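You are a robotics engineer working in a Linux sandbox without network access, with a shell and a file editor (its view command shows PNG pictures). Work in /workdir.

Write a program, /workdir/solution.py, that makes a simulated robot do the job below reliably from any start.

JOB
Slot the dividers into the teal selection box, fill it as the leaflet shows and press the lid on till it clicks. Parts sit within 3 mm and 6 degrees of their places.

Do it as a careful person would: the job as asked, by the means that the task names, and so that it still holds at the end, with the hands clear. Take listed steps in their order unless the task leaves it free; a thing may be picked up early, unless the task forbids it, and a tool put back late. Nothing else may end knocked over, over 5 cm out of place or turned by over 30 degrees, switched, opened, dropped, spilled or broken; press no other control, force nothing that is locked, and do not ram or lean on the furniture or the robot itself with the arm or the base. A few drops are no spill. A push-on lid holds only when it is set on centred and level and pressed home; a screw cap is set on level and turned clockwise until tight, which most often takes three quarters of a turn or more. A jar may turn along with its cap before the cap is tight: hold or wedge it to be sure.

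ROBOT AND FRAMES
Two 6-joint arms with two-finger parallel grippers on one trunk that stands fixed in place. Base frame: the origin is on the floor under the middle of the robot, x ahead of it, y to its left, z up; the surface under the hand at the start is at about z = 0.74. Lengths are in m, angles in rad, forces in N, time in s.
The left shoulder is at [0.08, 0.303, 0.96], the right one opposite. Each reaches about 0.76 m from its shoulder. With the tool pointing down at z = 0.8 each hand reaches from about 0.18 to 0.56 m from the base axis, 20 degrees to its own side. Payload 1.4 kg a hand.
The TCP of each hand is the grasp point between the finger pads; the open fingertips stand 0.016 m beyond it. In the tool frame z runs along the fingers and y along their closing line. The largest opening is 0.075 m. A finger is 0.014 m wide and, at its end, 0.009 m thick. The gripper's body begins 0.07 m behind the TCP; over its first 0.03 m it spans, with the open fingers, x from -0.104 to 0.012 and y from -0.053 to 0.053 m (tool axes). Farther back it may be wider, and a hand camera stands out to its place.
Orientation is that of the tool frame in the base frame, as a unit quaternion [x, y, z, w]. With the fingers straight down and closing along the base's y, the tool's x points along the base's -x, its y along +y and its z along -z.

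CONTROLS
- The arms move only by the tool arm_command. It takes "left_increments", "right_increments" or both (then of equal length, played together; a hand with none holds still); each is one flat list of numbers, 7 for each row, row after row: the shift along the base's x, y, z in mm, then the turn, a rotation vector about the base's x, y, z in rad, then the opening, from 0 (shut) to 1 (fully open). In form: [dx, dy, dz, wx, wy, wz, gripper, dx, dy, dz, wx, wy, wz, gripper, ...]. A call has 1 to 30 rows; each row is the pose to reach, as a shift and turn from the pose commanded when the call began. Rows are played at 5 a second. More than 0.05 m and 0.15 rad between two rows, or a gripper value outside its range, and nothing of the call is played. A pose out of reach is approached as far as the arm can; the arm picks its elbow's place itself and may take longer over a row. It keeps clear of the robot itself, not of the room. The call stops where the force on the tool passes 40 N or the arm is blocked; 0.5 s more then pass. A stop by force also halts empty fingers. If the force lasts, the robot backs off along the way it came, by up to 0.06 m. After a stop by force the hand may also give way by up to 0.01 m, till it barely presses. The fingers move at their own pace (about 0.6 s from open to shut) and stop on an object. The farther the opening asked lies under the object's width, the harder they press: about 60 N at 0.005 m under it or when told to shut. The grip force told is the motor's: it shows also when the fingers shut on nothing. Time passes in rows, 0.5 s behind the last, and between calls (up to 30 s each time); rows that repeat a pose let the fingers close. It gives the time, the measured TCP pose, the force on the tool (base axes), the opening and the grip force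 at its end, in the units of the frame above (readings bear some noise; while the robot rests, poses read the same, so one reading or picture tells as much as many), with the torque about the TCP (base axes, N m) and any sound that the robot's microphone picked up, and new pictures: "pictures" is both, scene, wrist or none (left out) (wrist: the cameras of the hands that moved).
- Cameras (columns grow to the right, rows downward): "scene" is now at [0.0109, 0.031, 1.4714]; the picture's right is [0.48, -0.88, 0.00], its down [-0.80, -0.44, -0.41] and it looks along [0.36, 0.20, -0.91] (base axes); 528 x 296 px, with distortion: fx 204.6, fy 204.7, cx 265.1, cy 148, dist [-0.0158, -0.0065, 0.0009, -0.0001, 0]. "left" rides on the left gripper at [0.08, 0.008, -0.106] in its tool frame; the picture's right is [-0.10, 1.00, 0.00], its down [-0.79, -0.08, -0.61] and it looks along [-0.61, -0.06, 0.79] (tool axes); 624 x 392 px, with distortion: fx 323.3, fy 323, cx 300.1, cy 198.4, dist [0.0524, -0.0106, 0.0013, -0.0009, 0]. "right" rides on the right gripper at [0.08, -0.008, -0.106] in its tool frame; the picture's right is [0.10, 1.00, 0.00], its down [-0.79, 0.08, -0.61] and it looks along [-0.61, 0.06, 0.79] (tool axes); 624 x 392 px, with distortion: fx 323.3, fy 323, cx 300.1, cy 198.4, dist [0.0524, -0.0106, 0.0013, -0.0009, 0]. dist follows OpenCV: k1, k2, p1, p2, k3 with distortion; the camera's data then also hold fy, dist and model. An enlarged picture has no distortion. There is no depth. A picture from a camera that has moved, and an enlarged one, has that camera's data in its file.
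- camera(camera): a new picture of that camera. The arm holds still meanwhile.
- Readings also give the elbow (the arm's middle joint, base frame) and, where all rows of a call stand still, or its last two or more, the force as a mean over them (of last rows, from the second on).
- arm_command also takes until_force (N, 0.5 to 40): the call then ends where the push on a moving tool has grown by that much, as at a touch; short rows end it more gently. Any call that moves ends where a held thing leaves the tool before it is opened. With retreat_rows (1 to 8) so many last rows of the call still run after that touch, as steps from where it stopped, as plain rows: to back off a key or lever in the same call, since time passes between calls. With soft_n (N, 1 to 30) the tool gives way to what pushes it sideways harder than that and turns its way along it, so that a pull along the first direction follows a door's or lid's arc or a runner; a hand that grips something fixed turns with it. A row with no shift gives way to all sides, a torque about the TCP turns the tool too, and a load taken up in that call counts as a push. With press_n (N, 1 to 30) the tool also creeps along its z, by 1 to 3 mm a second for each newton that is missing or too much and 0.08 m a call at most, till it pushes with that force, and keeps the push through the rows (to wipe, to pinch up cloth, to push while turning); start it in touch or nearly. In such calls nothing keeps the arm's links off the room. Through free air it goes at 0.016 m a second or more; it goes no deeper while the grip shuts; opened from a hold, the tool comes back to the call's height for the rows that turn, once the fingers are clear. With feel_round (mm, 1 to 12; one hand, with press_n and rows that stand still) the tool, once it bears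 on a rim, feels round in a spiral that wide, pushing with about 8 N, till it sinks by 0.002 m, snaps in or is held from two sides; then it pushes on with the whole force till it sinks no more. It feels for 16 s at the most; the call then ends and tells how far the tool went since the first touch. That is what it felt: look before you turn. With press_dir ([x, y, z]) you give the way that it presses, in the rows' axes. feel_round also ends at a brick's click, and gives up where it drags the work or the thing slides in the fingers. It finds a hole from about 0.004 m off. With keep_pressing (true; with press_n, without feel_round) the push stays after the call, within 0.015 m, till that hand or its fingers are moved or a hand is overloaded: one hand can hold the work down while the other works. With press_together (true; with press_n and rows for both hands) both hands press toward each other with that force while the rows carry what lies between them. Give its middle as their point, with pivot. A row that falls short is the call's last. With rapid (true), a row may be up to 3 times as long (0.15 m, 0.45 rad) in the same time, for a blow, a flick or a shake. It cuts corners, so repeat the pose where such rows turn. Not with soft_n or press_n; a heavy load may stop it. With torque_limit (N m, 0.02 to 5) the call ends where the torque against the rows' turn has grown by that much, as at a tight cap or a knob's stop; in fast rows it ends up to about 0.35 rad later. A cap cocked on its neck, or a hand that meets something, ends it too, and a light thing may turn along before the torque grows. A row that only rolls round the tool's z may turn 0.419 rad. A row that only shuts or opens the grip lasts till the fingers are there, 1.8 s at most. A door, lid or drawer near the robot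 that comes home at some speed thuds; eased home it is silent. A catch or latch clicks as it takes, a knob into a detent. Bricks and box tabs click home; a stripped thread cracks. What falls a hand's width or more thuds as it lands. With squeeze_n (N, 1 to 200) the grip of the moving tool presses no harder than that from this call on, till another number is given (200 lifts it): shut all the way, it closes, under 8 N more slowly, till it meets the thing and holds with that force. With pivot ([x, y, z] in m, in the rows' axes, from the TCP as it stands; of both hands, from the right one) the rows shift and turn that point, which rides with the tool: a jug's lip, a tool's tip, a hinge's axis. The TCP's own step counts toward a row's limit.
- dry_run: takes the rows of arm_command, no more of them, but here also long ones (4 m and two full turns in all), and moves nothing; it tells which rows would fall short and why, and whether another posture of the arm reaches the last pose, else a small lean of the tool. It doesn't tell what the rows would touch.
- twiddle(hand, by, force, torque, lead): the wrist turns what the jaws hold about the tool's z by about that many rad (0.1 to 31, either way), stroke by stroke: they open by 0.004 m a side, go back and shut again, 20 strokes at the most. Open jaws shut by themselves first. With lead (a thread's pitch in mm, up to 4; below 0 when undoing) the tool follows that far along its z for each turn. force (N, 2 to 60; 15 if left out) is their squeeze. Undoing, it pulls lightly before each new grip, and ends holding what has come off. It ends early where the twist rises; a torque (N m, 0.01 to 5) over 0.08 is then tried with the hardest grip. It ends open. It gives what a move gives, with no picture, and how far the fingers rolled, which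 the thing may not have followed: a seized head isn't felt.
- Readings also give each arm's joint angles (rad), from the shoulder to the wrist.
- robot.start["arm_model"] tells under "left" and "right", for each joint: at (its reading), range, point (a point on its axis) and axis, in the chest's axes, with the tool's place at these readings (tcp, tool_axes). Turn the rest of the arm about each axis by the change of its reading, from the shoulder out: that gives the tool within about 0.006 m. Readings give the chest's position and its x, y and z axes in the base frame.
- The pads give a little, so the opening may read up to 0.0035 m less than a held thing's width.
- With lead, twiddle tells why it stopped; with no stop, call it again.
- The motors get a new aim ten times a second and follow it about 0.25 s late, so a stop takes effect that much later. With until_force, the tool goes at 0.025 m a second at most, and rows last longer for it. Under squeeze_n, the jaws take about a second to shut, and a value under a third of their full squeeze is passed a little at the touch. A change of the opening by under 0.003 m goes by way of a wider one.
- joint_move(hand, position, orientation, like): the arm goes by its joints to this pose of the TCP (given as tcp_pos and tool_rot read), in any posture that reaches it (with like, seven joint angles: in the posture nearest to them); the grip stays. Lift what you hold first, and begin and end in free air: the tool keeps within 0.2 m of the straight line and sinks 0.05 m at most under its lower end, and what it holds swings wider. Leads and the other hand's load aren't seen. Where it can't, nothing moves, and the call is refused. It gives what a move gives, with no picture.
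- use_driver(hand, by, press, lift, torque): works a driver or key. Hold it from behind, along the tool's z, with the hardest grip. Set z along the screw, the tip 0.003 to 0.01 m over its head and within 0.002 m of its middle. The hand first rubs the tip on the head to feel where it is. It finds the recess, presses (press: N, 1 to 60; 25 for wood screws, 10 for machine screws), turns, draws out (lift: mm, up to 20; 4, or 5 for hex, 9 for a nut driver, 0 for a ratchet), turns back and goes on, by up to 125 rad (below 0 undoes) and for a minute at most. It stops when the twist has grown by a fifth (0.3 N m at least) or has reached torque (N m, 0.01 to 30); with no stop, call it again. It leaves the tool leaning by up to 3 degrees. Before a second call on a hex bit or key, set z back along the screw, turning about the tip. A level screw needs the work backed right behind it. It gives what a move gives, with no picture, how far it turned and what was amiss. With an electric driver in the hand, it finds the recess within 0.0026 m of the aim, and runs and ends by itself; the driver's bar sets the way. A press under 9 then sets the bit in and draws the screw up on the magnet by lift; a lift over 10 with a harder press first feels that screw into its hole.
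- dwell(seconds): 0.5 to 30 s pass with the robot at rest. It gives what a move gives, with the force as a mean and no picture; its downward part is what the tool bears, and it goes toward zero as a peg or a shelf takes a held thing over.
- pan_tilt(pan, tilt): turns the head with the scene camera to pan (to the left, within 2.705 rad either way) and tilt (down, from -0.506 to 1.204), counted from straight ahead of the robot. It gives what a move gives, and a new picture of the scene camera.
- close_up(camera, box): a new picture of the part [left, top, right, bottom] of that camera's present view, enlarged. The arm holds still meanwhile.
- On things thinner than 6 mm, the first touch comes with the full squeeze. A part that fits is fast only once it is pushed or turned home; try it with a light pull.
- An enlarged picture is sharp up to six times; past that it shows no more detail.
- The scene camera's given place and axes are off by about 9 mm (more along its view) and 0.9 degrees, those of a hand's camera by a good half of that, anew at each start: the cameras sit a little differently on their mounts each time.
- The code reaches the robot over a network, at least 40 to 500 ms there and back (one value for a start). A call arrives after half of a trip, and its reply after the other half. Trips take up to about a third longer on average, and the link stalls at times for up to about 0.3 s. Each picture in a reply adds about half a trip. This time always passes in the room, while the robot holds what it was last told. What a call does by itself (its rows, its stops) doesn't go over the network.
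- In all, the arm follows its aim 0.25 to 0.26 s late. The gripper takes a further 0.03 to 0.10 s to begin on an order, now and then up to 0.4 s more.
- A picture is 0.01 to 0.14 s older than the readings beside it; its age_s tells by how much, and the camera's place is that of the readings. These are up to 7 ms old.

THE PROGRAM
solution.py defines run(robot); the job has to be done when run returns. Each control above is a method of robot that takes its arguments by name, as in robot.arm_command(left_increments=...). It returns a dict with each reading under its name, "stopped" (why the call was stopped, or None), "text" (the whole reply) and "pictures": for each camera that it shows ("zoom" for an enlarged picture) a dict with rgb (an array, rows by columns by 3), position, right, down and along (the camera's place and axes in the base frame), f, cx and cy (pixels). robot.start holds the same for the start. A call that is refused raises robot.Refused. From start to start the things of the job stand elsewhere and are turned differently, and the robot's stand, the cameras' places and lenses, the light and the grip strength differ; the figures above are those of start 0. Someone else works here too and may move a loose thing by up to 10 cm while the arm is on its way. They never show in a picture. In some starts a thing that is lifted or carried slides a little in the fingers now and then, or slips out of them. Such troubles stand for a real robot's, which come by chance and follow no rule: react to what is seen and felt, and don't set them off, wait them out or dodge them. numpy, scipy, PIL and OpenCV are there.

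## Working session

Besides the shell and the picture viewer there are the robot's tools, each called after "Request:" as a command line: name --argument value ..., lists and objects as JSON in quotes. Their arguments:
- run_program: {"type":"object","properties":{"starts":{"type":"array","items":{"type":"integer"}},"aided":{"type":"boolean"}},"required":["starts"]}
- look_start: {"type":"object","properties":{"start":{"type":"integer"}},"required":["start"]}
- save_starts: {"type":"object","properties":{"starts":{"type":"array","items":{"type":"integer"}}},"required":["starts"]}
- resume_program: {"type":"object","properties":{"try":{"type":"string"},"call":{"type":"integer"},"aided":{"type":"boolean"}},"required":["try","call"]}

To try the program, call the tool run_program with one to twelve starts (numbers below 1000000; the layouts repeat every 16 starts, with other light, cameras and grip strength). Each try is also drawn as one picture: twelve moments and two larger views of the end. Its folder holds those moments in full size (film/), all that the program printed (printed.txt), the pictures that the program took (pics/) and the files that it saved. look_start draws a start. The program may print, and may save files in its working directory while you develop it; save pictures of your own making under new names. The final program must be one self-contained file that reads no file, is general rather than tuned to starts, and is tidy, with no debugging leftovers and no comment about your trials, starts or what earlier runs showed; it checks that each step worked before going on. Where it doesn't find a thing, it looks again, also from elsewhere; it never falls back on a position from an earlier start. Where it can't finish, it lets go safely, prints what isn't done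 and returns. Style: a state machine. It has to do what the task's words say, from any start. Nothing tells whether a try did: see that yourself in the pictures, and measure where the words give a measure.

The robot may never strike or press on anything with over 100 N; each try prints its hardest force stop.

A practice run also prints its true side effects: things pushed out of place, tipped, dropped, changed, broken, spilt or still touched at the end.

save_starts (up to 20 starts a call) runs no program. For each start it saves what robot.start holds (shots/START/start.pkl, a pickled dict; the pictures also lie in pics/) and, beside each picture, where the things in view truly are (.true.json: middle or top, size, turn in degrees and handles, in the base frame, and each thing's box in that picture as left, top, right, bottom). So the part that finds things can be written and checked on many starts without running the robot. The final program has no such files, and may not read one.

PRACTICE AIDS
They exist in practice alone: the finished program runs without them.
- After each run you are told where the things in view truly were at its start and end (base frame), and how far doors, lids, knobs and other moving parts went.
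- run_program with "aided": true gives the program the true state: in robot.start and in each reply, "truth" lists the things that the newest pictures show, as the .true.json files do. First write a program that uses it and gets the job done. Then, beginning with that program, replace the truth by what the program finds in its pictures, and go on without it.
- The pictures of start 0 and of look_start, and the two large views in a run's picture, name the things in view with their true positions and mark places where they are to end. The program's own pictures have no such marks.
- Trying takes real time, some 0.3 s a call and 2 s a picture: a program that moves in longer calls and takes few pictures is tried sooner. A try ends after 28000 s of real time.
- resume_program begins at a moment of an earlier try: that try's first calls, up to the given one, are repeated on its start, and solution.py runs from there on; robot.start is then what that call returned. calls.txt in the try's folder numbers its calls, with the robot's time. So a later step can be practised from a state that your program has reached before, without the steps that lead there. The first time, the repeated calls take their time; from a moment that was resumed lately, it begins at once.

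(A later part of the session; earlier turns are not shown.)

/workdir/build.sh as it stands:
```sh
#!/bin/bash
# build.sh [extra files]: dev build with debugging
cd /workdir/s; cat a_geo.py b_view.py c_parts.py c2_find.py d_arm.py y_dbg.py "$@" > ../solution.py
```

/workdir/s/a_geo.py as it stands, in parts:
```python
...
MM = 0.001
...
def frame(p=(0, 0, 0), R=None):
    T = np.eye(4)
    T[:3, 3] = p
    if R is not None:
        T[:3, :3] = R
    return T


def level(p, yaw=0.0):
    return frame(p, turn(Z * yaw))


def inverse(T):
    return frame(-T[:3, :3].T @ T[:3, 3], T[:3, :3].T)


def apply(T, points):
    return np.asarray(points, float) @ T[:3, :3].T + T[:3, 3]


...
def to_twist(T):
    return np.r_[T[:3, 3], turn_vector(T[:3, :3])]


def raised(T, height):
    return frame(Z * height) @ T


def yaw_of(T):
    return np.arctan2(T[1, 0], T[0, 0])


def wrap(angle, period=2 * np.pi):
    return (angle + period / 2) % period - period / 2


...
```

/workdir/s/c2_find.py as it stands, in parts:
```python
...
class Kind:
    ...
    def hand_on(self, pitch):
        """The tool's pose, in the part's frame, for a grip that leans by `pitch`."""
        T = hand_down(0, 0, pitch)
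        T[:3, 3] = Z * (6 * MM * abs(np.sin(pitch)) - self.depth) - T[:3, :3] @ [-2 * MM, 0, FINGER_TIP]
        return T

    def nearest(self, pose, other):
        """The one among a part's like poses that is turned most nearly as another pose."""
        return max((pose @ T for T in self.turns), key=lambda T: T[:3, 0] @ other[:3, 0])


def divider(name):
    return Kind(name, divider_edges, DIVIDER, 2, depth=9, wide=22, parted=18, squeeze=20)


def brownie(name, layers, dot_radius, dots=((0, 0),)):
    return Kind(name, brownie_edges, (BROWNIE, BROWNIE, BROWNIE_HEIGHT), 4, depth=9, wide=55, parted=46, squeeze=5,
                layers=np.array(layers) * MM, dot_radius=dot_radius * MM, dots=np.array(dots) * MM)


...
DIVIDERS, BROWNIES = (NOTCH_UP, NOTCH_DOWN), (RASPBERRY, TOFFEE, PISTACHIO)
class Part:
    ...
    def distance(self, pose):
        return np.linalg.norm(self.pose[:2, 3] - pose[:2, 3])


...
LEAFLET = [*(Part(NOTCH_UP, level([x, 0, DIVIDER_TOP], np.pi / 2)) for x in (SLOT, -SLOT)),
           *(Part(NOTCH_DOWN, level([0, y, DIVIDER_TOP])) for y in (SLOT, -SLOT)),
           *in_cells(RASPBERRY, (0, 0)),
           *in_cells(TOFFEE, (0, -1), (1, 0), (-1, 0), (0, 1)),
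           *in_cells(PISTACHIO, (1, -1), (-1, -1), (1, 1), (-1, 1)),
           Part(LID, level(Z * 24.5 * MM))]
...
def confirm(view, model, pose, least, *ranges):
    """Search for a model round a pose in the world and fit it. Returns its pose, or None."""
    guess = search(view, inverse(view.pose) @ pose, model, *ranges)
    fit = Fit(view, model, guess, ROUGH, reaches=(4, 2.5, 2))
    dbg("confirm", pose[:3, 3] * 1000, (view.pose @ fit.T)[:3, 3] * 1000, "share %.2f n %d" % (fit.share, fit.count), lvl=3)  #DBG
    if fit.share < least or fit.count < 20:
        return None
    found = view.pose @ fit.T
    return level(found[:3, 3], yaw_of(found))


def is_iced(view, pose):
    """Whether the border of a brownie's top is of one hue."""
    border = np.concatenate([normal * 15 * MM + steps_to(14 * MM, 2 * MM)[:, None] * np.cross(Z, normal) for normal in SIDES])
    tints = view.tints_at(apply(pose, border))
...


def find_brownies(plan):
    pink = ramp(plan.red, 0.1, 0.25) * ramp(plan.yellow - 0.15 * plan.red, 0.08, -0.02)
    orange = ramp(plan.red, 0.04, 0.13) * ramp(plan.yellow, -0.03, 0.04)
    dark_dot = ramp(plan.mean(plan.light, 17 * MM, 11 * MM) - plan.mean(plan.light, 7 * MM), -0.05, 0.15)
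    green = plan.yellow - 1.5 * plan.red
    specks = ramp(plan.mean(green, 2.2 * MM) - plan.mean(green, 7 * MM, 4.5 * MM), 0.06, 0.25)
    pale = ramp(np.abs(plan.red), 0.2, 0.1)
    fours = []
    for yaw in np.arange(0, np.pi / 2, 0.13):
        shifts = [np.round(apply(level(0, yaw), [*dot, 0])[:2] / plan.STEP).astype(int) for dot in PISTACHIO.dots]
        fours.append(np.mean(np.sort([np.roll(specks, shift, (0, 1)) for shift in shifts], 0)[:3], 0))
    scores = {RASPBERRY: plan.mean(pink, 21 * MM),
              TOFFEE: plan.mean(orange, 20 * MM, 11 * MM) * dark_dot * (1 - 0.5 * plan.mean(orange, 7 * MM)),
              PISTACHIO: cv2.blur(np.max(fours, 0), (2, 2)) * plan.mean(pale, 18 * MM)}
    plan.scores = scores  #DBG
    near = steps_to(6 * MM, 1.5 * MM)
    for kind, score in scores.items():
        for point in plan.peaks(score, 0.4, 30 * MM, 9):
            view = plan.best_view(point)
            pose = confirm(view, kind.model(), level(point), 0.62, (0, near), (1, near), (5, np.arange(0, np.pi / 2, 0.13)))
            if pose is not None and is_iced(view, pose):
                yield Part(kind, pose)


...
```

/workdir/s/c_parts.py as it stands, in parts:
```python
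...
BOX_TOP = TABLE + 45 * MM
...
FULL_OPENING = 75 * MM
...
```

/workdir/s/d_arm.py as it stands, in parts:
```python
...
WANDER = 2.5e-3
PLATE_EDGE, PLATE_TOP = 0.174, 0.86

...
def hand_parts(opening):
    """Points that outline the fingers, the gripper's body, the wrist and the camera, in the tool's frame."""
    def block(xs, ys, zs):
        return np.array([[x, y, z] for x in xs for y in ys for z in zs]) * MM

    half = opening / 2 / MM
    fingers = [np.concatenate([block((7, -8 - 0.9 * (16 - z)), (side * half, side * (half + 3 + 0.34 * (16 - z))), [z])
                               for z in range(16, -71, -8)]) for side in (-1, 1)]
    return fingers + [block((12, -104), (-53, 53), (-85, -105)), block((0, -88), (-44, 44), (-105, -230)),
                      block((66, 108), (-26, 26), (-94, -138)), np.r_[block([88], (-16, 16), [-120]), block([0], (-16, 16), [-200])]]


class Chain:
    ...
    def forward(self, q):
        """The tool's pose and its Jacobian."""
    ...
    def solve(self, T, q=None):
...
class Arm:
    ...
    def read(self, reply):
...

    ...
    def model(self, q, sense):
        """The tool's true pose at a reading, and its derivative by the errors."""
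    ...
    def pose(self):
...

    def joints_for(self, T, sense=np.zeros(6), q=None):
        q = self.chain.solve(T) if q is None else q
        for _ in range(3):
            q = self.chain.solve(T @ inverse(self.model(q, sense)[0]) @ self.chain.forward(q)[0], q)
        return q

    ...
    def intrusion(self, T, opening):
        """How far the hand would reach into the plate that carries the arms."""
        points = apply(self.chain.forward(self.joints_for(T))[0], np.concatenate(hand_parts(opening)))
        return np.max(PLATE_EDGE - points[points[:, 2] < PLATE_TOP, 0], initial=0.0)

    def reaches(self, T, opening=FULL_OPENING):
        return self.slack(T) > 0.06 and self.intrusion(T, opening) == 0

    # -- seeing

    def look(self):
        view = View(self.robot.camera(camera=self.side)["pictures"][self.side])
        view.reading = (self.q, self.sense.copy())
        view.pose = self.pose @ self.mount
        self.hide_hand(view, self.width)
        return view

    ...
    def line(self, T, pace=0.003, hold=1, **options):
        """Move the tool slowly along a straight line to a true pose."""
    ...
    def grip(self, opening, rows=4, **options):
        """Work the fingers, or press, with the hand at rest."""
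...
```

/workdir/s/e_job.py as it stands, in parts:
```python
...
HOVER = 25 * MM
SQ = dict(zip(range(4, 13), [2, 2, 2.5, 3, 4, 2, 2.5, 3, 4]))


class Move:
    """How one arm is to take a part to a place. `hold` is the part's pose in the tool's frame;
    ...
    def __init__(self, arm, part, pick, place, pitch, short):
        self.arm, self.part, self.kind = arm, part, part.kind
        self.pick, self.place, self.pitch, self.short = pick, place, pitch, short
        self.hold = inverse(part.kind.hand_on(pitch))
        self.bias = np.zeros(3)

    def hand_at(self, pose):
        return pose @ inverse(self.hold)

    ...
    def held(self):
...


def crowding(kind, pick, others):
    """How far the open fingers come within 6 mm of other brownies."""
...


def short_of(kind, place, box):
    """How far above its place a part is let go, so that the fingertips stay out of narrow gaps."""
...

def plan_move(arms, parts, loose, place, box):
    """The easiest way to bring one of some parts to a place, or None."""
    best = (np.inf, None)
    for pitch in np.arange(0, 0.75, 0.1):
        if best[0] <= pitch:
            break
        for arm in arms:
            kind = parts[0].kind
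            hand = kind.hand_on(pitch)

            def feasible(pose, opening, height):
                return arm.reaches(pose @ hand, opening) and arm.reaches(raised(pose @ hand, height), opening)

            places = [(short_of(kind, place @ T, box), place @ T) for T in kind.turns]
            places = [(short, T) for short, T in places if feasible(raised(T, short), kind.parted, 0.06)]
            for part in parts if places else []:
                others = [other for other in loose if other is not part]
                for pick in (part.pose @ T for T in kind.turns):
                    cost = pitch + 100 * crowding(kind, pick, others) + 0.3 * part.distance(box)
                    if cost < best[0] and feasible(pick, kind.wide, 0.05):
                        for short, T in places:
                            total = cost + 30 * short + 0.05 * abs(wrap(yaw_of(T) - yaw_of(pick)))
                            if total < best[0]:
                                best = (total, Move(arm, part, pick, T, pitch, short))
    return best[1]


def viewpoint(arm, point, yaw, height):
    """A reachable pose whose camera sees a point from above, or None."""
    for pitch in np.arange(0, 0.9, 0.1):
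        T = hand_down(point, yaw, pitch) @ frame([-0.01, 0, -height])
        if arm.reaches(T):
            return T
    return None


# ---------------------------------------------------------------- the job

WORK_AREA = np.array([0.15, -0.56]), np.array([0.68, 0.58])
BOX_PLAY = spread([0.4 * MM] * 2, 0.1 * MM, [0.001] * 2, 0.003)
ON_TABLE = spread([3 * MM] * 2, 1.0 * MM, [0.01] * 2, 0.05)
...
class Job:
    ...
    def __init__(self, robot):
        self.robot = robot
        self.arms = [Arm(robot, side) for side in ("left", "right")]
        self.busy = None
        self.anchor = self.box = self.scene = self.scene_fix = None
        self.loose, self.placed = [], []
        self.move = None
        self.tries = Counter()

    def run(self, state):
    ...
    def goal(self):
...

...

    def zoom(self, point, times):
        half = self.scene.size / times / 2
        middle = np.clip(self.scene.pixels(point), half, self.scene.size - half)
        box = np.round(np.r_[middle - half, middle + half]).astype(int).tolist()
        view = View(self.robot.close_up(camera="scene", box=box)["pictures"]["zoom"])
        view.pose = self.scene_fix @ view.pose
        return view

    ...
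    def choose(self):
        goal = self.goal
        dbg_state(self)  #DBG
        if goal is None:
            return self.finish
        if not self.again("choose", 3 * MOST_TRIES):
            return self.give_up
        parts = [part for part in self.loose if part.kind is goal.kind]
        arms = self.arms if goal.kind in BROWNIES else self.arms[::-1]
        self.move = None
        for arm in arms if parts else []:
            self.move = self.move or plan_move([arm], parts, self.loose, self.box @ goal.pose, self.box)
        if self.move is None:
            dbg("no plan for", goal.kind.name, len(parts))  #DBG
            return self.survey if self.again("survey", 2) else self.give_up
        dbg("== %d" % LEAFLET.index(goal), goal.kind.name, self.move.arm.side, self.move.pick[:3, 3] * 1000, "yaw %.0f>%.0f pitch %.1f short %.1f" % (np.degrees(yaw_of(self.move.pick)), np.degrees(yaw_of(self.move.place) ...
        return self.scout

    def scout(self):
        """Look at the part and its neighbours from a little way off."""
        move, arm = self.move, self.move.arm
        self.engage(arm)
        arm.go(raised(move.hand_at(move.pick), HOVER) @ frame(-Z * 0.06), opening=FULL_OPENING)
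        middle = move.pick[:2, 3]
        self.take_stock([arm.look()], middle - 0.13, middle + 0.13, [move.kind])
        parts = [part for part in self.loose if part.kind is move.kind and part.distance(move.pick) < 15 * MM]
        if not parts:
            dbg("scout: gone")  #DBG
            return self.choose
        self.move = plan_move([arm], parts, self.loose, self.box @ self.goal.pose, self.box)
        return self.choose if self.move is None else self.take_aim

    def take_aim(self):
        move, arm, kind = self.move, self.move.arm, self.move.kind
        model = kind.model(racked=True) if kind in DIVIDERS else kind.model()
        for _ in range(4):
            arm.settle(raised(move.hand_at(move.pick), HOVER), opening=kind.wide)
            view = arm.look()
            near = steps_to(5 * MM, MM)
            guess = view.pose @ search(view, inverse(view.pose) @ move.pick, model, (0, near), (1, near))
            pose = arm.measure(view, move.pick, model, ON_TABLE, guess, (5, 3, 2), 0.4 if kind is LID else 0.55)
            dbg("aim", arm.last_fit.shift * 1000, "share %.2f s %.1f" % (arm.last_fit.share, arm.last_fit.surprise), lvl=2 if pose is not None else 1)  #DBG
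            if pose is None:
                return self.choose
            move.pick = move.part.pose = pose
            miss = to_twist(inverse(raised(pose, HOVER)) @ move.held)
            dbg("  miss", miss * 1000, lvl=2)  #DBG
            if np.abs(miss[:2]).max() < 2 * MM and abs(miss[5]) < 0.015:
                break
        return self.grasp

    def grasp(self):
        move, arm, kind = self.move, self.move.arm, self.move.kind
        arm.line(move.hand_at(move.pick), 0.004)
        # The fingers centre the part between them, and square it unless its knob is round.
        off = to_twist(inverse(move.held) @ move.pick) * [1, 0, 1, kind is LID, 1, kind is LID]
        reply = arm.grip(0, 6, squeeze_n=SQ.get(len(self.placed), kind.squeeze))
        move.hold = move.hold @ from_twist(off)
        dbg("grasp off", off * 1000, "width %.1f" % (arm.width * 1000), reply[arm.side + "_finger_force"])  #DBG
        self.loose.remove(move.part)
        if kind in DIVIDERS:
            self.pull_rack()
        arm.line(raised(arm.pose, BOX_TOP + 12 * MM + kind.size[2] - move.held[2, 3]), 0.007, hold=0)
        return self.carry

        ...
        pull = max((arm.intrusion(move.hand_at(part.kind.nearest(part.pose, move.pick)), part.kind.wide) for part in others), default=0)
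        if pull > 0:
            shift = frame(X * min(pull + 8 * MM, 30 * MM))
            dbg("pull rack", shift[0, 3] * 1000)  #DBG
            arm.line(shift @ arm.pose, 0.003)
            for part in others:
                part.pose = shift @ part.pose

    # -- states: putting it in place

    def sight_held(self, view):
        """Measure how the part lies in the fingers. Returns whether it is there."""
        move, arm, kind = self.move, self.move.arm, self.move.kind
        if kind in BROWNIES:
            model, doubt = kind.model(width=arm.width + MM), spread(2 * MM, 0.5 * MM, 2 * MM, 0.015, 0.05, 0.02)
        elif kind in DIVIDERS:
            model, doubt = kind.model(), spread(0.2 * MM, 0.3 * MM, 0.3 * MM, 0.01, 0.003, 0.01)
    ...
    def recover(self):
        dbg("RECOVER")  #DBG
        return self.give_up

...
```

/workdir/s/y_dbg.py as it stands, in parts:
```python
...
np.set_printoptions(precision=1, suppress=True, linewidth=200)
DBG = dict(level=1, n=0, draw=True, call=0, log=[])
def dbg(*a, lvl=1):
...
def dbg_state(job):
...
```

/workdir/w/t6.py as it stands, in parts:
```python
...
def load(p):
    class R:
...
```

View /workdir/runs/024_start0/film.png

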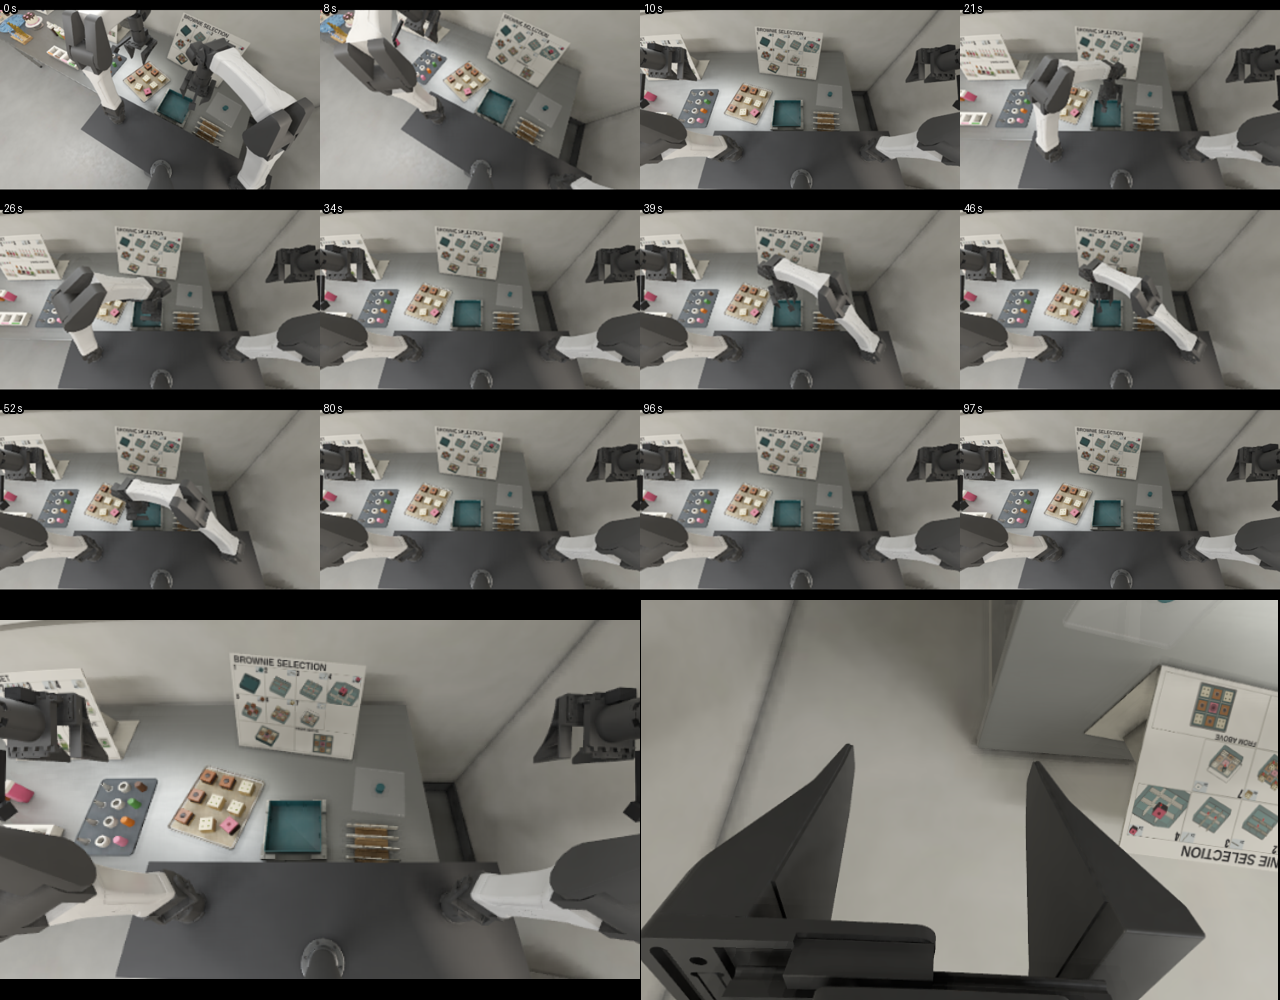

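```bash
cd /workdir && grep -h "grasp off\|side on\|lowered\|inspect" runs/024_start13/dbg.txt | cut -c1-150; python3 - <<'E'
p='s/d_arm.py'; s=open(p).read()
s=s.replace("PLATE_EDGE, PLATE_TOP = 0.174, 0.86","PLATE_EDGE, PLATE_TOP = 0.17, 0.853")
s=s.replace("side * (half + 3 + 0.34 * (16 - z))","side * (half + 3 + 0.38 * (16 - z))")
a=s.index("    def joints_for("); b=s.index("    # -- seeing")
s=s[:a]+'''    def joints_for(self, T, sense=np.zeros(6), q=None, rounds=3):
        q = self.chain.solve(T) if q is None else q
        for _ in range(rounds):
            q = self.chain.solve(T @ inverse(self.model(q, sense)[0]) @ self.chain.forward(q)[0], q)
        return q

    def intrusion(self, q, opening):
        """How far the hand would reach into the plate that carries the arms."""
        points = apply(self.chain.forward(q)[0], np.concatenate(hand_parts(opening)))
        return np.max(PLATE_EDGE - points[points[:, 2] < PLATE_TOP, 0], initial=0.0)

    def strain(self, T, opening=FULL_OPENING):
        """A cost for a pose, which grows as the elbow stretches and is infinite out of reach."""
        q = self.joints_for(T, rounds=1)
        slack = np.min([q - self.chain.limits[:, 0], self.chain.limits[:, 1] - q])
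        miss = np.abs(to_twist(inverse(T) @ self.model(q, np.zeros(6))[0])).max()
        if miss > 0.015 or slack < 0.06 or q[2] < 0.75 or self.intrusion(q, opening) > 0:
            return np.inf
        return 2 * max(0.0, 1.25 - q[2])

    def reaches(self, T, opening=FULL_OPENING):
        return self.strain(T, opening) < np.inf

'''+s[b:]
open(p,'w').write(s)

p='s/c2_find.py'; s=open(p).read()
s=s.replace('''    """Search for a model round a pose in the world and fit it. Returns its pose, or None."""''','''    """Search for a model round a pose in the world and fit it. Returns its pose, or None."""''')
s=s.replace('''            pose = confirm(view, kind.model(), level(point), 0.62, (0, near), (1, near), (5, np.arange(0, np.pi / 2, 0.13)))
            if pose is not None and is_iced(view, pose):
''','''            pose = confirm(view, kind.model(), level(point), 0.7, (0, near), (1, near), (5, np.arange(0, np.pi / 2, 0.13)))
            if pose is not None and (is_iced(view, pose) or confirm(view, kind.model(), pose, 0.85) is not None):
''')
s=s.replace("depth=9, wide=55, parted=46, squeeze=5,","depth=9, wide=55, parted=46, squeeze=2.5,")
open(p,'w').write(s)

p='s/e_job.py'; s=open(p).read()
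s=s.replace("SQ = dict(zip(range(4, 13), [2, 2, 2.5, 3, 4, 2, 2.5, 3, 4]))\n","")
s=s.replace("SQ.get(len(self.placed), kind.squeeze)","kind.squeeze")
a=s.index("def plan_move("); b=s.index("# ---------------------------------------------------------------- the job")
s=s[:a]+'''def plan_move(arms, parts, loose, place, box):
    """The easiest way to bring one of some parts to a place, or None. The first arm is preferred."""
    kind, best = parts[0].kind, (np.inf, None)
    for pitch in np.arange(0, 0.75, 0.1):
        hand = kind.hand_on(pitch)
        for rank, arm in enumerate(arms):
            def strain(pose, opening):
                low = arm.strain(pose @ hand, opening)
                return low if low == np.inf else max(low, arm.strain(raised(pose @ hand, 0.055), opening))

            basis = pitch + 0.25 * rank
            if basis + 30 * min(short_of(kind, place @ T, box) for T in kind.turns) >= best[0]:
                continue
            places = [(short_of(kind, place @ T, box), place @ T) for T in kind.turns]
            places = [(30 * short + strain(raised(T, short), kind.parted), short, T) for short, T in places]
            least = basis + min(cost for cost, _, _ in places)
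            for part in parts:
                others = [other for other in loose if other is not part]
                for pick in (part.pose @ T for T in kind.turns):
                    cost = 100 * crowding(kind, pick, others) + 0.1 * part.distance(box)
                    if least + cost < best[0]:
                        cost += basis + strain(pick, kind.wide)
                        for place_cost, short, T in places:
                            total = cost + place_cost + 0.03 * abs(wrap(yaw_of(T) - yaw_of(pick)))
                            if total < best[0]:
                                best = (total, Move(arm, part, pick, T, pitch, short))
    return best[1]


def plan_draw(arms, loose, box):
    """A move that draws the rack away from the robot, if a divider stands too near it to be taken."""
    racked = sorted((part for part in loose if part.kind in DIVIDERS), key=lambda part: part.pose[0, 3])
    if not racked:
        return None
    arm = min(arms, key=lambda arm: abs(arm.chain.points[0, 1] - racked[0].pose[1, 3]))
    grips = [racked[0].pose @ T @ racked[0].kind.hand_on(0) for T in racked[0].kind.turns]
    need = max(arm.intrusion(arm.joints_for(T), racked[0].kind.wide) for T in grips)
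    for part in racked[1:] if need > 0 else []:
        move = plan_move([arm], [part], loose, frame(X * min(need + 5 * MM, 42 * MM)) @ part.pose, box)
        if move is not None:
            move.draw = move.place[0, 3] - move.pick[0, 3]
            return move
    return None


'''+s[b:]
s=s.replace("        self.bias = np.zeros(3)\n","        self.bias = np.zeros(3)\n        self.draw = 0.0\n")
a=s.index("        arms = self.arms if goal.kind in BROWNIES"); b=s.index("        if self.move is None:\n            dbg(\"no plan")
s=s[:a]+'''        arms = self.arms if goal.kind in BROWNIES else self.arms[::-1]
        self.move = None if self.drawn else plan_draw(arms, self.loose, self.box)
        if self.move is None and parts:
            self.move = plan_move(arms, parts, self.loose, self.box @ goal.pose, self.box)
'''+s[b:]
s=s.replace("        self.move = None\n        self.tries = Counter()","        self.move = None\n        self.drawn = False\n        self.tries = Counter()")
a=s.index("        parts = [part for part in self.loose if part.kind is move.kind and part.distance(move.pick) < 15 * MM]"); b=s.index("    def take_aim")
s=s[:a]+'''        for part in self.loose:
            pick = part.kind.nearest(part.pose, move.pick)
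            if part.kind is move.kind and part.distance(move.pick) < 15 * MM and abs(wrap(yaw_of(pick) - yaw_of(move.pick))) < 0.15:
                move.part, move.pick = part, pick
                return self.take_aim
        dbg("scout: gone")  #DBG
        return self.choose

'''+s[b:]
a=s.index("        self.loose.remove(move.part)"); b=s.index("    # -- states: putting it in place")
s=s[:a]+'''        if move.draw:
            return self.draw_rack
        self.loose.remove(move.part)
        arm.line(raised(arm.pose, BOX_TOP + 12 * MM + kind.size[2] - move.held[2, 3]), 0.007, hold=0)
        return self.carry

    def draw_rack(self):
        """Draw the rack out by the gripped divider."""
        move, arm = self.move, self.move.arm
        self.drawn = True
        before = arm.pose
        arm.line(frame(X * move.draw) @ before, 0.003)
        dbg("drawn", move.draw * 1000, (arm.pose - before)[:3, 3] * 1000, arm.force)  #DBG
        for part in self.loose:
            if part.kind in DIVIDERS:
                part.pose = frame(X * (arm.pose - before)[0, 3]) @ part.pose
        self.release()
        return self.choose

'''+s[b:]
s=s.replace('''        move, arm = self.move, self.move.arm
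        arm.grip(move.kind.parted, 3)
        arm.line(raised(arm.pose, 0.045), 0.008, hold=0)
        arm.aim = None
        return self.inspect
''','''        self.release()
        return self.inspect
''')
s=s.replace('''    def zoom(self, point, times):''','''    def release(self):
        move, arm = self.move, self.move.arm
        arm.grip(move.kind.parted, 3)
        arm.line(raised(arm.pose, 0.045), 0.008, hold=0)
        arm.aim = None

    def zoom(self, point, times):''')
s=s.replace('''        dbg("RECOVER")  #DBG
''','''        dbg("RECOVER", self.move.arm.width * 1000, self.move.held[:3, 3] * 1000)  #DBG
        dbg_state(self)  #DBG
        self.move.arm.look()  #DBG
        self.zoom(self.move.held[:3, 3], 3)  #DBG
''')
open(p,'w').write(s)
E
./build.sh e_job.py; cat > w/tp.py <<'E'
import sys,pickle,time; sys.path.insert(0,'/workdir/w')
from t6 import *
for f in sys.argv[1:]:
    j=load(f); print(f,j.box[:3,3]*1000)
    t=time.time(); m=plan_draw(j.arms,j.loose,j.box); print('draw',m and (m.pick[:3,3],m.draw,m.pitch),time.time()-t)
    if m:
        for p in j.loose:
            if p.kind in DIVIDERS: p.pose=frame(X*m.draw)@p.pose
    for g in LEAFLET:
        if g in j.placed: continue
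        t=time.time(); m=plan_move(j.arms if g.kind in BROWNIES else j.arms[::-1],[p for p in j.loose if p.kind is g.kind],j.loose,j.box@g.pose,j.box)
        if m: j.loose.remove(m.part)
        print(g.kind.name[:7],g.pose[:2,3]*1000,m and (m.arm.side,m.pick[:2,3]*1000,'%.0f>%.0f p%.1f s%.1f e%.2f %.2f'%(np.degrees(yaw_of(m.pick)),np.degrees(yaw_of(m.place)),m.pitch,m.short*1000,m.arm.joints_for(m.hand_at(m.pick))[2],m.arm.joints_for(m.hand_at(m.place))[2])),'%.1fs'%(time.time()-t))
E
python3 w/tp.py runs/024_start0/state037.pkl runs/024_start13/state037.pkl
```

```text
45 grasp off [ 0.2  0.   0.3 -0.  -2.9 -0. ] width 2.0 22.3
51 side on [ 2.  -0.  -1.5 -3.4  2.3  1. ] share 1.00 n 66
61 lowered [-0.1 -0.  -0.8  1.8 -0.7  0.7] [ 0.3 -0.3  6. ]
63 -- inspect
66 inspect [ 0.6  0.1  0.3  0.6 -4.8  0. ] share 0.77
74 grasp off [-0.   0.   0.1  0.   0.6  0. ] width 1.9 22.7
80 side on [ 1.2  0.2 -4.  -0.4  7.7  1. ] share 1.00 n 54
90 lowered [-0.  -0.5  0.3  1.3  0.2 -2.2] [ 0.2 -1.3  5.7]
92 -- inspect
95 inspect [ 0.6 -0.5  0.3  0.5 -4.4 -4.7] share 0.75
103 grasp off [ 0.7  0.   0.4  0.  -3.3 -0. ] width 2.4 21.2
109 side on [ 1.3 -0.  -1.1 -3.2  3.2  0.8] share 1.00 n 56
116 lowered [-0.9  0.  -0.6  2.  -1.1 -1.3] [ 1.2 -1.1  5.3]
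118 -- inspect
121 inspect [ 0.1  0.4  0.2  0.6 -1.3  4.5] share 1.00
129 grasp off [ 0.1  0.   0.5  0.  -2.4  0. ] width 2.1 21.5
135 side on [ 0.7  0.1 -2.5 -2.4  6.4  0.7] share 1.00 n 56
144 lowered [-0.8 -0.6 -1.2  0.5  0.9 -0.4] [ 0.5 -0.7  5.9]
146 -- inspect
149 inspect [ 0.2 -0.7  0.2  0.5 -1.6 -0.4] share 1.00
159 grasp off [ 0.1 -0.   0.6 -0.  -2.9 -0. ] width 36.7 1.7
166 lowered [ 0.9  0.2  2.2  0.3 -1.7  2.1] [-0.1  2.1  3. ]
168 -- inspect
171 inspect [ 1.3  0.1  0.2  0.6 -5.5  5. ] share 1.00
179 grasp off [ 0.7  0.   0.7 -0.  -1.5  0. ] width 36.9 1.6
188 lowered [  0.5  -3.1   3.2 -10.9  -8.5  -3.3] [ 0.2 -2.3  3.4]
197 lowered [-0.2  0.2  1.4 -3.   2.7 -0.8] [ 1.3 -3.8  0.5]
199 -- inspect
202 inspect [ 1.6  0.8 -0.2  2.  -7.2 53.7] share 0.96
212 grasp off [ 0.8 -0.   0.6 -0.  -3.2 -0. ] width 34.3 2.9
225 lowered [-0.1 -1.4  8.6 -8.  -8.3 -2.3] [ 1.2 -0.8  2. ]
236 lowered [  1.7  -2.5  14.5 -16.4 -19.5  -0.8] [-0.1  0.   3.2]
247 lowered [  1.3  -2.6  14.1 -20.2 -16.7   1.1] [0.4 0.9 3.1]
254 lowered [  0.8  -2.3  10.7 -16.6 -12.5  -0.6] [ 1.7 -0.5  2. ]
256 -- inspect
259 inspect [ 1.7 -2.2  1.   0.5 -3.5 11.9] share 0.79
runs/024_start0/state037.pkl [290.85  81.9  785.  ]
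draw (array([ 0.23, -0.15,  0.77]), np.float64(0.03473766986017582), np.float64(0.0)) 0.12169170379638672
notch-u [26.  0.] ('right', array([ 262.07, -148.41]), '86>90 p0.2 s0.0 e2.46 1.38') 0.8s
notch-u [-26.   0.] ('right', array([ 229.14, -146.33]), '86>90 p0.1 s0.0 e2.48 1.40') 0.2s
notch-d [ 0. 26.] ('right', array([ 294.95, -149.21]), '86>180 p0.0 s0.0 e2.21 1.42') 0.2s
notch-d [  0. -26.] ('right', array([ 327.85, -152.38]), '86>-0 p0.0 s0.0 e2.10 1.40') 0.1s
raspber [0. 0.] ('left', array([296.32, 280.87]), '-38>-0 p0.0 s5.5 e2.37 1.99') 0.2s
toffee  [  0.  -52.3] ('left', array([449.91, 314.94]), '-105>-90 p0.0 s5.5 e1.88 1.78') 0.6s
toffee  [52.3  0. ] ('left', array([398.91, 405.66]), '-17>-0 p0.0 s5.5 e1.81 1.78') 0.5s
toffee  [-52.3   0. ] ('left', array([471.54, 382.75]), '-20>-0 p0.0 s5.5 e1.41 2.17') 0.4s
toffee  [ 0.  52.3] ('left', array([325.98, 428.38]), '-22>-90 p0.0 s5.5 e2.14 2.18') 0.2s
pistach [ 52.3 -52.3] ('left', array([428.17, 247.49]), '-105>-90 p0.0 s17.5 e1.93 1.59') 0.7s
pistach [-52.3 -52.3] ('left', array([299.26, 351.51]), '6>-0 p0.0 s17.5 e2.31 1.99') 0.5s
pistach [52.3 52.3] ('left', array([355.45, 270.44]), '-110>-90 p0.0 s17.5 e2.31 1.99') 0.4s
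pistach [-52.3  52.3] ('left', array([377.29, 338.61]), '-107>-90 p0.0 s17.5 e2.24 2.33') 0.3s
lid [0. 0.] ('right', array([ 426.18, -191.05]), '-97>180 p0.0 s0.0 e1.93 1.54') 0.2s
runs/024_start13/state037.pkl [ 394.59 -114.35  785.  ]
draw None 0.039954185485839844
notch-u [26.  0.] ('right', array([ 291.58, -378.65]), '-69>-90 p0.0 s0.0 e2.33 1.83') 1.1s
notch-u [-26.   0.] ('right', array([ 322.3 , -366.75]), '-69>-90 p0.0 s0.0 e2.23 2.07') 1.3s
notch-d [ 0. 26.] ('right', array([ 383.65, -342.64]), '-69>-0 p0.0 s0.0 e2.00 1.55') 0.2s
notch-d [  0. -26.] ('right', array([ 353.07, -354.95]), '-69>-0 p0.0 s0.0 e2.12 1.69') 0.2s
raspber [0. 0.] ('right', array([334.02,  54.82]), '-66>-90 p0.0 s5.5 e1.59 1.95') 0.7s
toffee  [  0.  -52.3] ('right', array([ 312.12, -371.  ]), '-69>-90 p0.0 s5.5 e2.26 2.03') 1.8s
toffee  [52.3  0. ] ('left', array([480.5 , 136.33]), '2>-0 p0.7 s5.5 e2.11 1.18') 8.8s
toffee  [-52.3   0. ] ('left', array([405.07, 207.82]), '0>-0 p0.5 s5.5 e2.35 1.35') 3.6s
toffee  [ 0.  52.3] ('left', array([339.17, 216.8 ]), '-54>-90 p0.4 s5.5 e2.48 1.41') 2.3s
pistach [ 52.3 -52.3] ('right', array([404.25,  65.98]), '88>90 p0.4 s17.5 e1.39 1.79') 3.5s
pistach [-52.3 -52.3] ('left', array([471.01,  45.03]), '-90>-90 p0.6 s17.5 e1.56 1.39') 3.7s
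pistach [52.3 52.3] ('left', array([405.37, 137.22]), '1>-0 p0.6 s17.5 e2.31 1.39') 2.4s
pistach [-52.3  52.3] ('left', array([328.84, 137.76]), '-94>-90 p0.2 s17.5 e2.19 1.38') 1.0s
lid [0. 0.] ('right', array([ 564.34, -413.22]), '8>-0 p0.4 s0.0 e1.35 2.06') 1.4s
```

```bash
cd /workdir && sed -i 's/DBG = dict(level=1,/DBG = dict(level=0,/' s/y_dbg.py && ./build.sh e_job.py
```

```text
(no output)
```

Request:
run_program --starts '[16,19,23,29]'

```text
start 16: the program ran to its end; ended at 85 s after 43 calls; force stops 0; side effects: none; picture: runs/025_start16/film.png
truly, at the start (base frame, m): 
truly, at the end (base frame, m): 
Not done: notch-up divider, notch-up divider, notch-down divider, notch-down divider, raspberry brownie, toffee brownie, toffee brownie, toffee brownie, toffee brownie, pistachio blondie, pistachio blondie, pistachio blondie, pistachio blondie, lid

start 19: the program ran to its end; ended at 134 s after 66 calls; force stops 0; side effects: sel divider1 is still touched; picture: runs/025_start19/film.png
truly, at the start (base frame, m): 
truly, at the end (base frame, m): cream divider middle [0.227, -0.235, 0.759], turned -88.0 degrees; cream divider middle [0.366, -0.02, 0.799], turned -91.0 degrees; cream divider middle [0.293, -0.233, 0.759], turned -88.0 degrees; cream divider middle [0.326, -0.231, 0.759], turned -88.0 degrees; raspberry brownie middle [0.33, 0.156, 0.759], turned 58.0 degrees; toffee brownie middle [0.307, 0.308, 0.759], turned -90.0 degrees; toffee brownie middle [0.371, 0.322, 0.759], turned -158.0 degrees; toffee brownie middle [0.458, 0.319, 0.759], turned -88.0 degrees; toffee brownie middle [0.485, 0.24, 0.759], turned 17.0 degrees; pistachio blondie middle [0.312, 0.237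, 0.759], turned -90.0 degrees; pistachio blondie middle [0.388, 0.243, 0.759], turned -85.0 degrees; pistachio blondie middle [0.401, 0.159, 0.759], turned 159.0 degrees; pistachio blondie middle [0.48, 0.176, 0.759], turned 30.0 degrees; clear lid middle [0.501, -0.306, 0.756], turned -96.0 degrees; teal selection box middle [0.34, -0.015, 0.765], turned -90.0 degrees; divider rack middle [0.276, -0.233, 0.748], turned -88.0 degrees
Not done: notch-up divider, notch-up divider, notch-down divider, notch-down divider, raspberry brownie, toffee brownie, toffee brownie, toffee brownie, toffee brownie, pistachio blondie, pistachio blondie, pistachio blondie, pistachio blondie, lid

start 23: the program ran to its end; ended at 697 s after 348 calls; force stops 0; side effects: none; picture: runs/025_start23/film.png
truly, at the start (base frame, m): 
truly, at the end (base frame, m): cream divider middle [0.312, -0.116, 0.761], turned -90.0 degrees; cream divider middle [0.366, -0.115, 0.761], turned -90.0 degrees; cream divider middle [0.339, -0.142, 0.761], turned -180.0 degrees; cream divider middle [0.339, -0.089, 0.761], turned -180.0 degrees; raspberry brownie middle [0.34, -0.118, 0.765], turned -90.0 degrees; toffee brownie middle [0.328, 0.243, 0.759], turned -82.0 degrees; toffee brownie middle [0.395, -0.116, 0.765], turned 0.0 degrees; toffee brownie middle [0.34, -0.171, 0.765], turned -179.0 degrees; toffee brownie middle [0.286, -0.115, 0.765], turned 0.0 degrees; pistachio blondie middle [0.343, 0.173, 0.759], turned -82.0 degrees; pistachio blondie middle [0.41, 0.176, 0.759], turned -151.0 degrees; pistachio blondie middle [0.431, 0.119, 0.759], turned -80.0 degrees; pistachio blondie middle [0.506, 0.134, 0.759], turned -75.0 degrees; clear lid middle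 [0.476, -0.397, 0.756], turned -104.0 degrees; brownie tray middle [0.417, 0.188, 0.745], turned -78.0 degrees; pink tip cover middle [0.296, 0.41, 0.761], turned -90.0 degrees
Not done: toffee brownie, pistachio blondie, pistachio blondie, pistachio blondie, pistachio blondie, lid

start 29: the program ran to its end; ended at 434 s after 215 calls; force stops 0; side effects: sel bite4 is still touched; sel bite4 does not stay where it was left; picture: runs/025_start29/film.png
truly, at the start (base frame, m): 
truly, at the end (base frame, m): cream divider middle [0.364, -0.116, 0.761], turned 90.0 degrees; cream divider middle [0.417, -0.115, 0.761], turned -90.0 degrees; cream divider middle [0.391, -0.142, 0.761], turned 0.0 degrees; cream divider middle [0.391, -0.089, 0.761], turned 0.0 degrees; raspberry brownie middle [0.387, -0.117, 0.765], turned 0.0 degrees; toffee brownie middle [0.39, -0.176, 0.817], turned -90.0 degrees; pistachio blondie middle [0.323, 0.137, 0.759], turned -94.0 degrees; pistachio blondie middle [0.399, 0.137, 0.759], turned -89.0 degrees; pistachio blondie middle [0.398, 0.066, 0.759], turned -92.0 degrees; pistachio blondie middle [0.465, 0.045, 0.759], turned -90.0 degrees; clear lid middle [0.561, -0.413, 0.756], turned -82.0 degrees; teal selection box middle [0.391, -0.116, 0.765], turned -90.0 degrees; divider rack middle [0.343, -0.36, 0.748], turned -70.0 degrees; brownie tray middle [0.399, 0.137, 0.745], turned -90.0 degrees; leaflet middle [0.767, -0.026, 0.873], turned -98.0 degrees
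Not done: toffee brownie, toffee brownie, toffee brownie, toffee brownie, pistachio blondie, pistachio blondie, pistachio blondie, pistachio blondie, lid
```

```bash
cd /workdir; for s in 16 19 23 29; do echo "=== $s"; grep -v "confirm\|notch \[" runs/025_start$s/dbg.txt | tail -22 | cut -c1-220; done
```

```text
=== 16
31 mount right [ 6.1 -0.9 -8.  -1.  -2.4  1.5] share 0.94
31 cal right [ 9.  22.8  1.1 44.6 -3.9  4.9] share 0.91 s 1.3
31 cal right [ 1.8 -1.2  1.5  9.1 -3.7 -1.4] share 0.89 s 1.2
31 cal right [-0.1  0.8 -0.3 -0.1 -1.  -2.3] share 0.96 s 0.8
31 cal right [ 1.2  1.4  0.5 -4.8 -3.7 -4.9] share 0.75 s 1.3
31 cal right [-0.8 -1.2 -0.3  3.3 -0.8  0.1] share 0.83 s 1.2
31 cal right [ 2.2  0.3  0.1  1.7 -4.6 -1.4] share 0.92 s 1.2
31 -- survey
38 found [('raspber', [284, 275, 773]), ('toffee ', [437, 307, 773]), ('toffee ', [460, 374, 773]), ('toffee ', [387, 398, 773]), ('toffee ', [315, 422, 773]), ('pistach', [415, 240, 773]), ('pistach', [288, 346, 772]), 
38 found [('notch-d', [275, -159, 770]), ('notch-d', [242, -156, 770]), ('notch-u', [209, -154, 770]), ('notch-u', [176, -149, 770])]
38 found [('lid', [407, -199, 773])]
38 survey ['lid', 'notch-d', 'notch-d', 'notch-u', 'notch-u', 'raspber', 'toffee ', 'toffee ', 'toffee ', 'toffee ', 'pistach', 'pistach', 'pistach', 'pistach']
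38 -- choose
38 == 0 notch-up divider right [ 209.1 -153.8  770. ] yaw 86>86 pitch 0.0 short 0.0
38 -- scout
40 found [('notch-d', [240, -163, 770]), ('notch-u', [207, -157, 771]), ('notch-u', [175, -155, 771])]
40 -- take_aim
41   ! None ["right hand out of reach, approached as far as the arm can: row 1 (row 1: the arm would meet the robot's body; short by 0.009 m and 0.035 rad)"]
41 HALTED in take_aim out of reach
41 -- recover
41 RECOVER 21.7 [ 204.3 -158.9  846.9]
43 -- give_up
=== 19
53 side on [ 5.4 -0.4  4.7 -4.4 60.6  1.7] share 1.00 n 29
54 -- align
55 settle right [ 1.1 -3.   1.7 -7.8  3.6  1.1] [-1.2 -1.3 -0.6  8.8 -3.9 -0.5]
56 held [ 0.  -0.2 -0.  -0.1 -0.1  8.6] share 0.91 n 20 w 2.0
56 box right [-0.8 -0.4 -0.2 -2.4  2.1  0.6] share 0.93 n 136 s 0.8
56   align [  1.5  -2.3  44.4 -11.6  -6.7   8.7]
57 settle right [-3.6 -1.6  1.5 -6.5  0.3 -5.2] [ 0.2 -2.2 -0.2  5.  -4.6 -2. ]
58 held [ 0.  -0.  -0.  -0.2 -0.1  1.1] share 0.91 n 20 w 2.0
58 box right [ 0.5 -0.4 -0.2  0.6 -0.7 -0.9] share 0.93 n 141 s 1.2
58   align [ 0.2 -1.6 43.3 -4.8 -4.1  3.7]
59 settle right [ 3.   2.2 -3.6  3.3  3.3 -1.6] [-0.6  0.3 -0.   0.9  3.7 -4.5]
60 held [ 0.  -0.  -0.  -0.2 -0.1  0.1] share 0.91 n 20 w 2.0
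60 box right [-0.1  0.   0.4  1.   0.6  1.3] share 0.95 n 142 s 1.3
60   align [ 0.5 -0.  42.6 -1.6  4.4  3.1]
60 -- lower
62 box right [ 1.  -1.7 -1.1 -0.9  0.5 -2.9] share 0.92 n 134 s 2.4
62 lowered [ 1.7 -0.5 18.7 -6.9 -1.9 -6. ] [ 3.5  2.6 14.8]
63 -- carry
64 held [-0.  -0.1 -0.   0.  -0.   4.4] share 0.27 n 6 w 2.0
64 -- recover
64 RECOVER 2.0 [354.7  -6.2 812.5]
66 -- give_up
=== 23
336 found [('toffee ', [320, 235, 773]), ('pistach', [423, 112, 774]), ('pistach', [498, 127, 773]), ('pistach', [334, 166, 773]), ('pistach', [402, 169, 773])]
336 found [('lid', [468, -404, 773])]
336 survey ['lid', 'toffee ', 'pistach', 'pistach', 'pistach', 'pistach']
336 -- choose
336 == 8 toffee brownie left [319.9 235.4 773.2] yaw -83>-90 pitch 0.2 short 5.5
336 -- scout
338 found [('pistach', [338, 166, 774])]
338 scout: gone
338 -- choose
338 no plan for toffee brownie 0
338 -- survey
346 found [('toffee ', [320, 235, 773]), ('pistach', [423, 112, 774]), ('pistach', [334, 166, 773]), ('pistach', [498, 127, 773]), ('pistach', [402, 169, 773])]
346 found [('lid', [469, -404, 773])]
346 survey ['lid', 'toffee ', 'pistach', 'pistach', 'pistach', 'pistach']
346 -- choose
346 == 8 toffee brownie left [319.9 235.4 773.2] yaw -83>-90 pitch 0.2 short 5.5
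346 -- scout
348 found [('pistach', [337, 167, 774])]
348 scout: gone
348 -- choose
348 no plan for toffee brownie 0
348 -- give_up
=== 29
201 held [-1.7 -0.   1.7  0.9 60.   0.1] share 0.58 n 33 w 34.4
202 -- align
203 settle left [ 1.  -1.5  4.7 -3.4  0.9  3.2] [ 0.4 -0.8  0.2 -0.1  0.3 -2.5]
204 held [-0.5 -0.1  0.1 -2.5  4.4  2. ] share 0.60 n 34 w 34.4
204 box left [ 0.6 -0.9  0.8 -1.8 -1.1  0.4] share 0.90 n 74 s 1.1
204   align [-1.1 -1.7 42.2 -5.7  6.5  2.4]
205 settle left [-1.5 -2.7  7.3 -5.5 -6.8  1.5] [ 0.4 -0.8 -0.3  4.3 -4.2 -2.2]
206 held [-0.2  0.   0.1  0.2 -5.4 -0.5] share 0.58 n 33 w 34.4
206 box left [-0.5 -0.1 -0.3  0.8  2.1 -0.5] share 0.92 n 70 s 1.1
206   align [ -0.6  -0.2  43.9  -2.8 -10.4  -1.3]
206 -- lower
208 box left [-0.1 -0.3  0.2 -0.5 -1.7 -1.6] share 0.94 n 51 s 0.6
208 lowered [-0.4 -0.5  8.9 -2.6 -2.2 -0.7] [0.5 2.2 5. ]
209 -- carry
210 held [  0.1  -0.   -0.9   0.4 -45.3   0.6] share 0.42 n 24 w 34.4
211 -- align
212 settle left [ 0.3  0.7  6.6 -5.   2.5  1.5] [ 2.1 -0.5  1.  -0.9  3.1 -2.3]
213 held [-0.4  0.  -0.9  0.2 51.1  0.1] share 0.35 n 20 w 34.4
213 box left [-0.2 -0.6  0.5 -1.2  0.3 -0.8] share 0.92 n 77 s 0.7
213 -- recover
213 RECOVER 34.4 [ 392.2 -169.5  820.4]
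215 -- give_up
```

```bash
cd /workdir && grep -v "confirm\|notch \[" runs/025_start29/dbg.txt | sed -n '/^19[0-9]/p' | cut -c1-200; grep -v "confirm\|notch \[" runs/025_start19/dbg.txt | sed -n '/^\(4[0-9]\|5[0-3]\) /p' | cut -c1-200; ls runs/025_start29/fit{19,20,21}?_* runs/025_start19/fit0{4,5,6}* | tr '\n' ' '
```

```text
190 settle left [ -0.2   6.3 -15.1  21.3   4.9  -6.8] [ 1.3  0.4 -0.4  1.9 12.1  1.4]
191 held [-1.3  0.   0.4  0.3  8.  -0.9] share 0.86 n 50 w 34.4
191 box left [-1.2 -2.5 -0.2 -2.9  2.  -4.1] share 0.90 n 80 s 1.7
191   align [-5.1  1.8 43.4  1.7 22.9  0.7]
192 settle left [-4.1  2.8  7.3 -6.1 -2.4 -3.1] [ 3.7  0.9  1.1  1.2  1.7 -1.7]
193 held [-0.2  0.   0.1  0.1  0.9 -0.8] share 0.86 n 50 w 34.4
193 box left [ 0.2 -0.1  0.2  0.6  0.2 -1.3] share 0.92 n 80 s 0.5
193   align [-2.1  0.7 40.2 -2.   2.   0. ]
194 settle left [-0.7  2.4  4.1  0.7  1.7  0.7] [ 3.1 -0.6  1.   1.5  6.5 -4.3]
195 held [-0.1  0.   0.   0.1  0.2 -0.5] share 0.86 n 50 w 34.4
195 box left [ 0.7 -0.2  0.5 -0.5 -0.5  0.7] share 0.91 n 79 s 1.3
195   align [-1.9 -1.2 40.2 -4.4  7.3  0.5]
196 settle left [-0.1  1.8 -8.7  5.5  1.2 -0.6] [-1.4  1.  -0.5 -1.7 -0.3  1. ]
197 held [-0.1  0.   0.  -0.2  0.6 -0.3] share 0.86 n 50 w 34.4
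197 box left [ 0.1 -0.  -0.3  0.4  0.5 -0.4] share 0.91 n 77 s 0.6
197   align [ 0.7  1.1 45.1  2.2 -0.1  0.6]
197 -- lower
199 box left [-1.1 -0.6 -0.7  1.3  2.2 -2.6] share 0.97 n 66 s 1.2
199 lowered [  3.1   3.3  13.5  20.4 -21.8   0.7] [1.1 0.9 5.5]
40 found [('notch-u', [211, -230, 770]), ('notch-u', [244, -230, 771]), ('notch-d', [277, -229, 771]), ('notch-d', [310, -226, 770])]
40 -- take_aim
41 settle right [-4.3 12.6  2.5  6.5 -2.6 -4.9] [  2.7   3.8   2.7 -20.2   7.8  -0.2]
42 aim [-0.7  2.7 -0.6  3.2  1.8  1.2] share 0.31 s 0.6
42 -- choose
42 == 0 notch-up divider right [ 254.  -215.6  770.1] yaw 92>90 pitch 0.0 short 0.0
42 -- scout
44 found [('notch-u', [213, -229, 770]), ('notch-u', [246, -227, 770]), ('notch-d', [279, -226, 770]), ('notch-d', [312, -225, 770])]
44 -- take_aim
45 settle right [-0.7  3.9  4.5 -2.9  2.5 -1. ] [ 1.4  1.4  1.3 -3.8  4.7 -0.3]
46 aim [ 0.1  1.8 -0.2  1.8  0.2 -3.9] share 0.99 s 0.4
46   miss [-1.5 -0.3 -1.1  2.   4.5  4.2]
46 -- grasp
48 grasp off [ 1.2 -0.  -1.  -0.  -5.8 -0. ] width 2.0 22.5
49 -- carry
50 held [-0.   0.2  0.  -0.1 -0.  -3.6] share 0.96 n 22 w 2.0
52 box right [ 0.6  0.1  1.6  0.1 -0.8  1. ] share 0.95 n 139 s 1.4
53 head box [-0.1  0.   0.1 -0.3 -0.2 -0.5] share 0.45
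53 side on [ 5.4 -0.4  4.7 -4.4 60.6  1.7] share 1.00 n 29
runs/025_start19/fit040_040.jpg runs/025_start19/fit040_041.jpg runs/025_start19/fit040_042.jpg runs/025_start19/fit040_043.jpg runs/025_start19/fit040_044.jpg runs/025_start19/fit040_045.jpg runs/025_start19/fit040_046.jpg runs/025_start19/fit042_047.jpg runs/025_start19/fit044_048.jpg runs/025_start19/fit044_049.jpg runs/025_start19/fit044_050.jpg runs/025_start19/fit044_051.jpg runs/025_start19/fit044_052.jpg runs/025_start19/fit044_053.jpg runs/025_start19/fit044_054.jpg runs/025_start19/fit046_055.jpg runs/025_start19/fit050_056.jpg runs/025_start19/fit052_057.jpg runs/025_start19/fit053_058.jpg runs/025_start19/fit053_059.jpg runs/025_start19/fit056_060.jpg runs/025_start19/fit056_061.jpg runs/025_start19/fit058_062.jpg runs/025_start19/fit058_063.jpg runs/025_start19/fit060_064.jpg runs/025_start19/fit060_065.jpg runs/025_start19/fit062_066.jpg runs/025_start19/fit064_067.jpg runs/025_start29/fit191_159.jpg runs/025_start29/fit191_160.jpg runs/025_start29/fit193_161.jpg runs/025_start29/fit193_162.jpg runs/025_start29/fit195_163.jpg runs/025_start29/fit195_164.jpg runs/025_start29/fit197_165.jpg runs/025_start29/fit197_166.jpg runs/025_start29/fit199_167.jpg runs/025_start29/fit201_168.jpg runs/025_start29/fit204_169.jpg runs/025_start29/fit204_170.jpg runs/025_start29/fit206_171.jpg runs/025_start29/fit206_172.jpg runs/025_start29/fit208_173.jpg runs/025_start29/fit210_174.jpg runs/025_start29/fit213_175.jpg runs/025_start29/fit213_176.jpg 
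```

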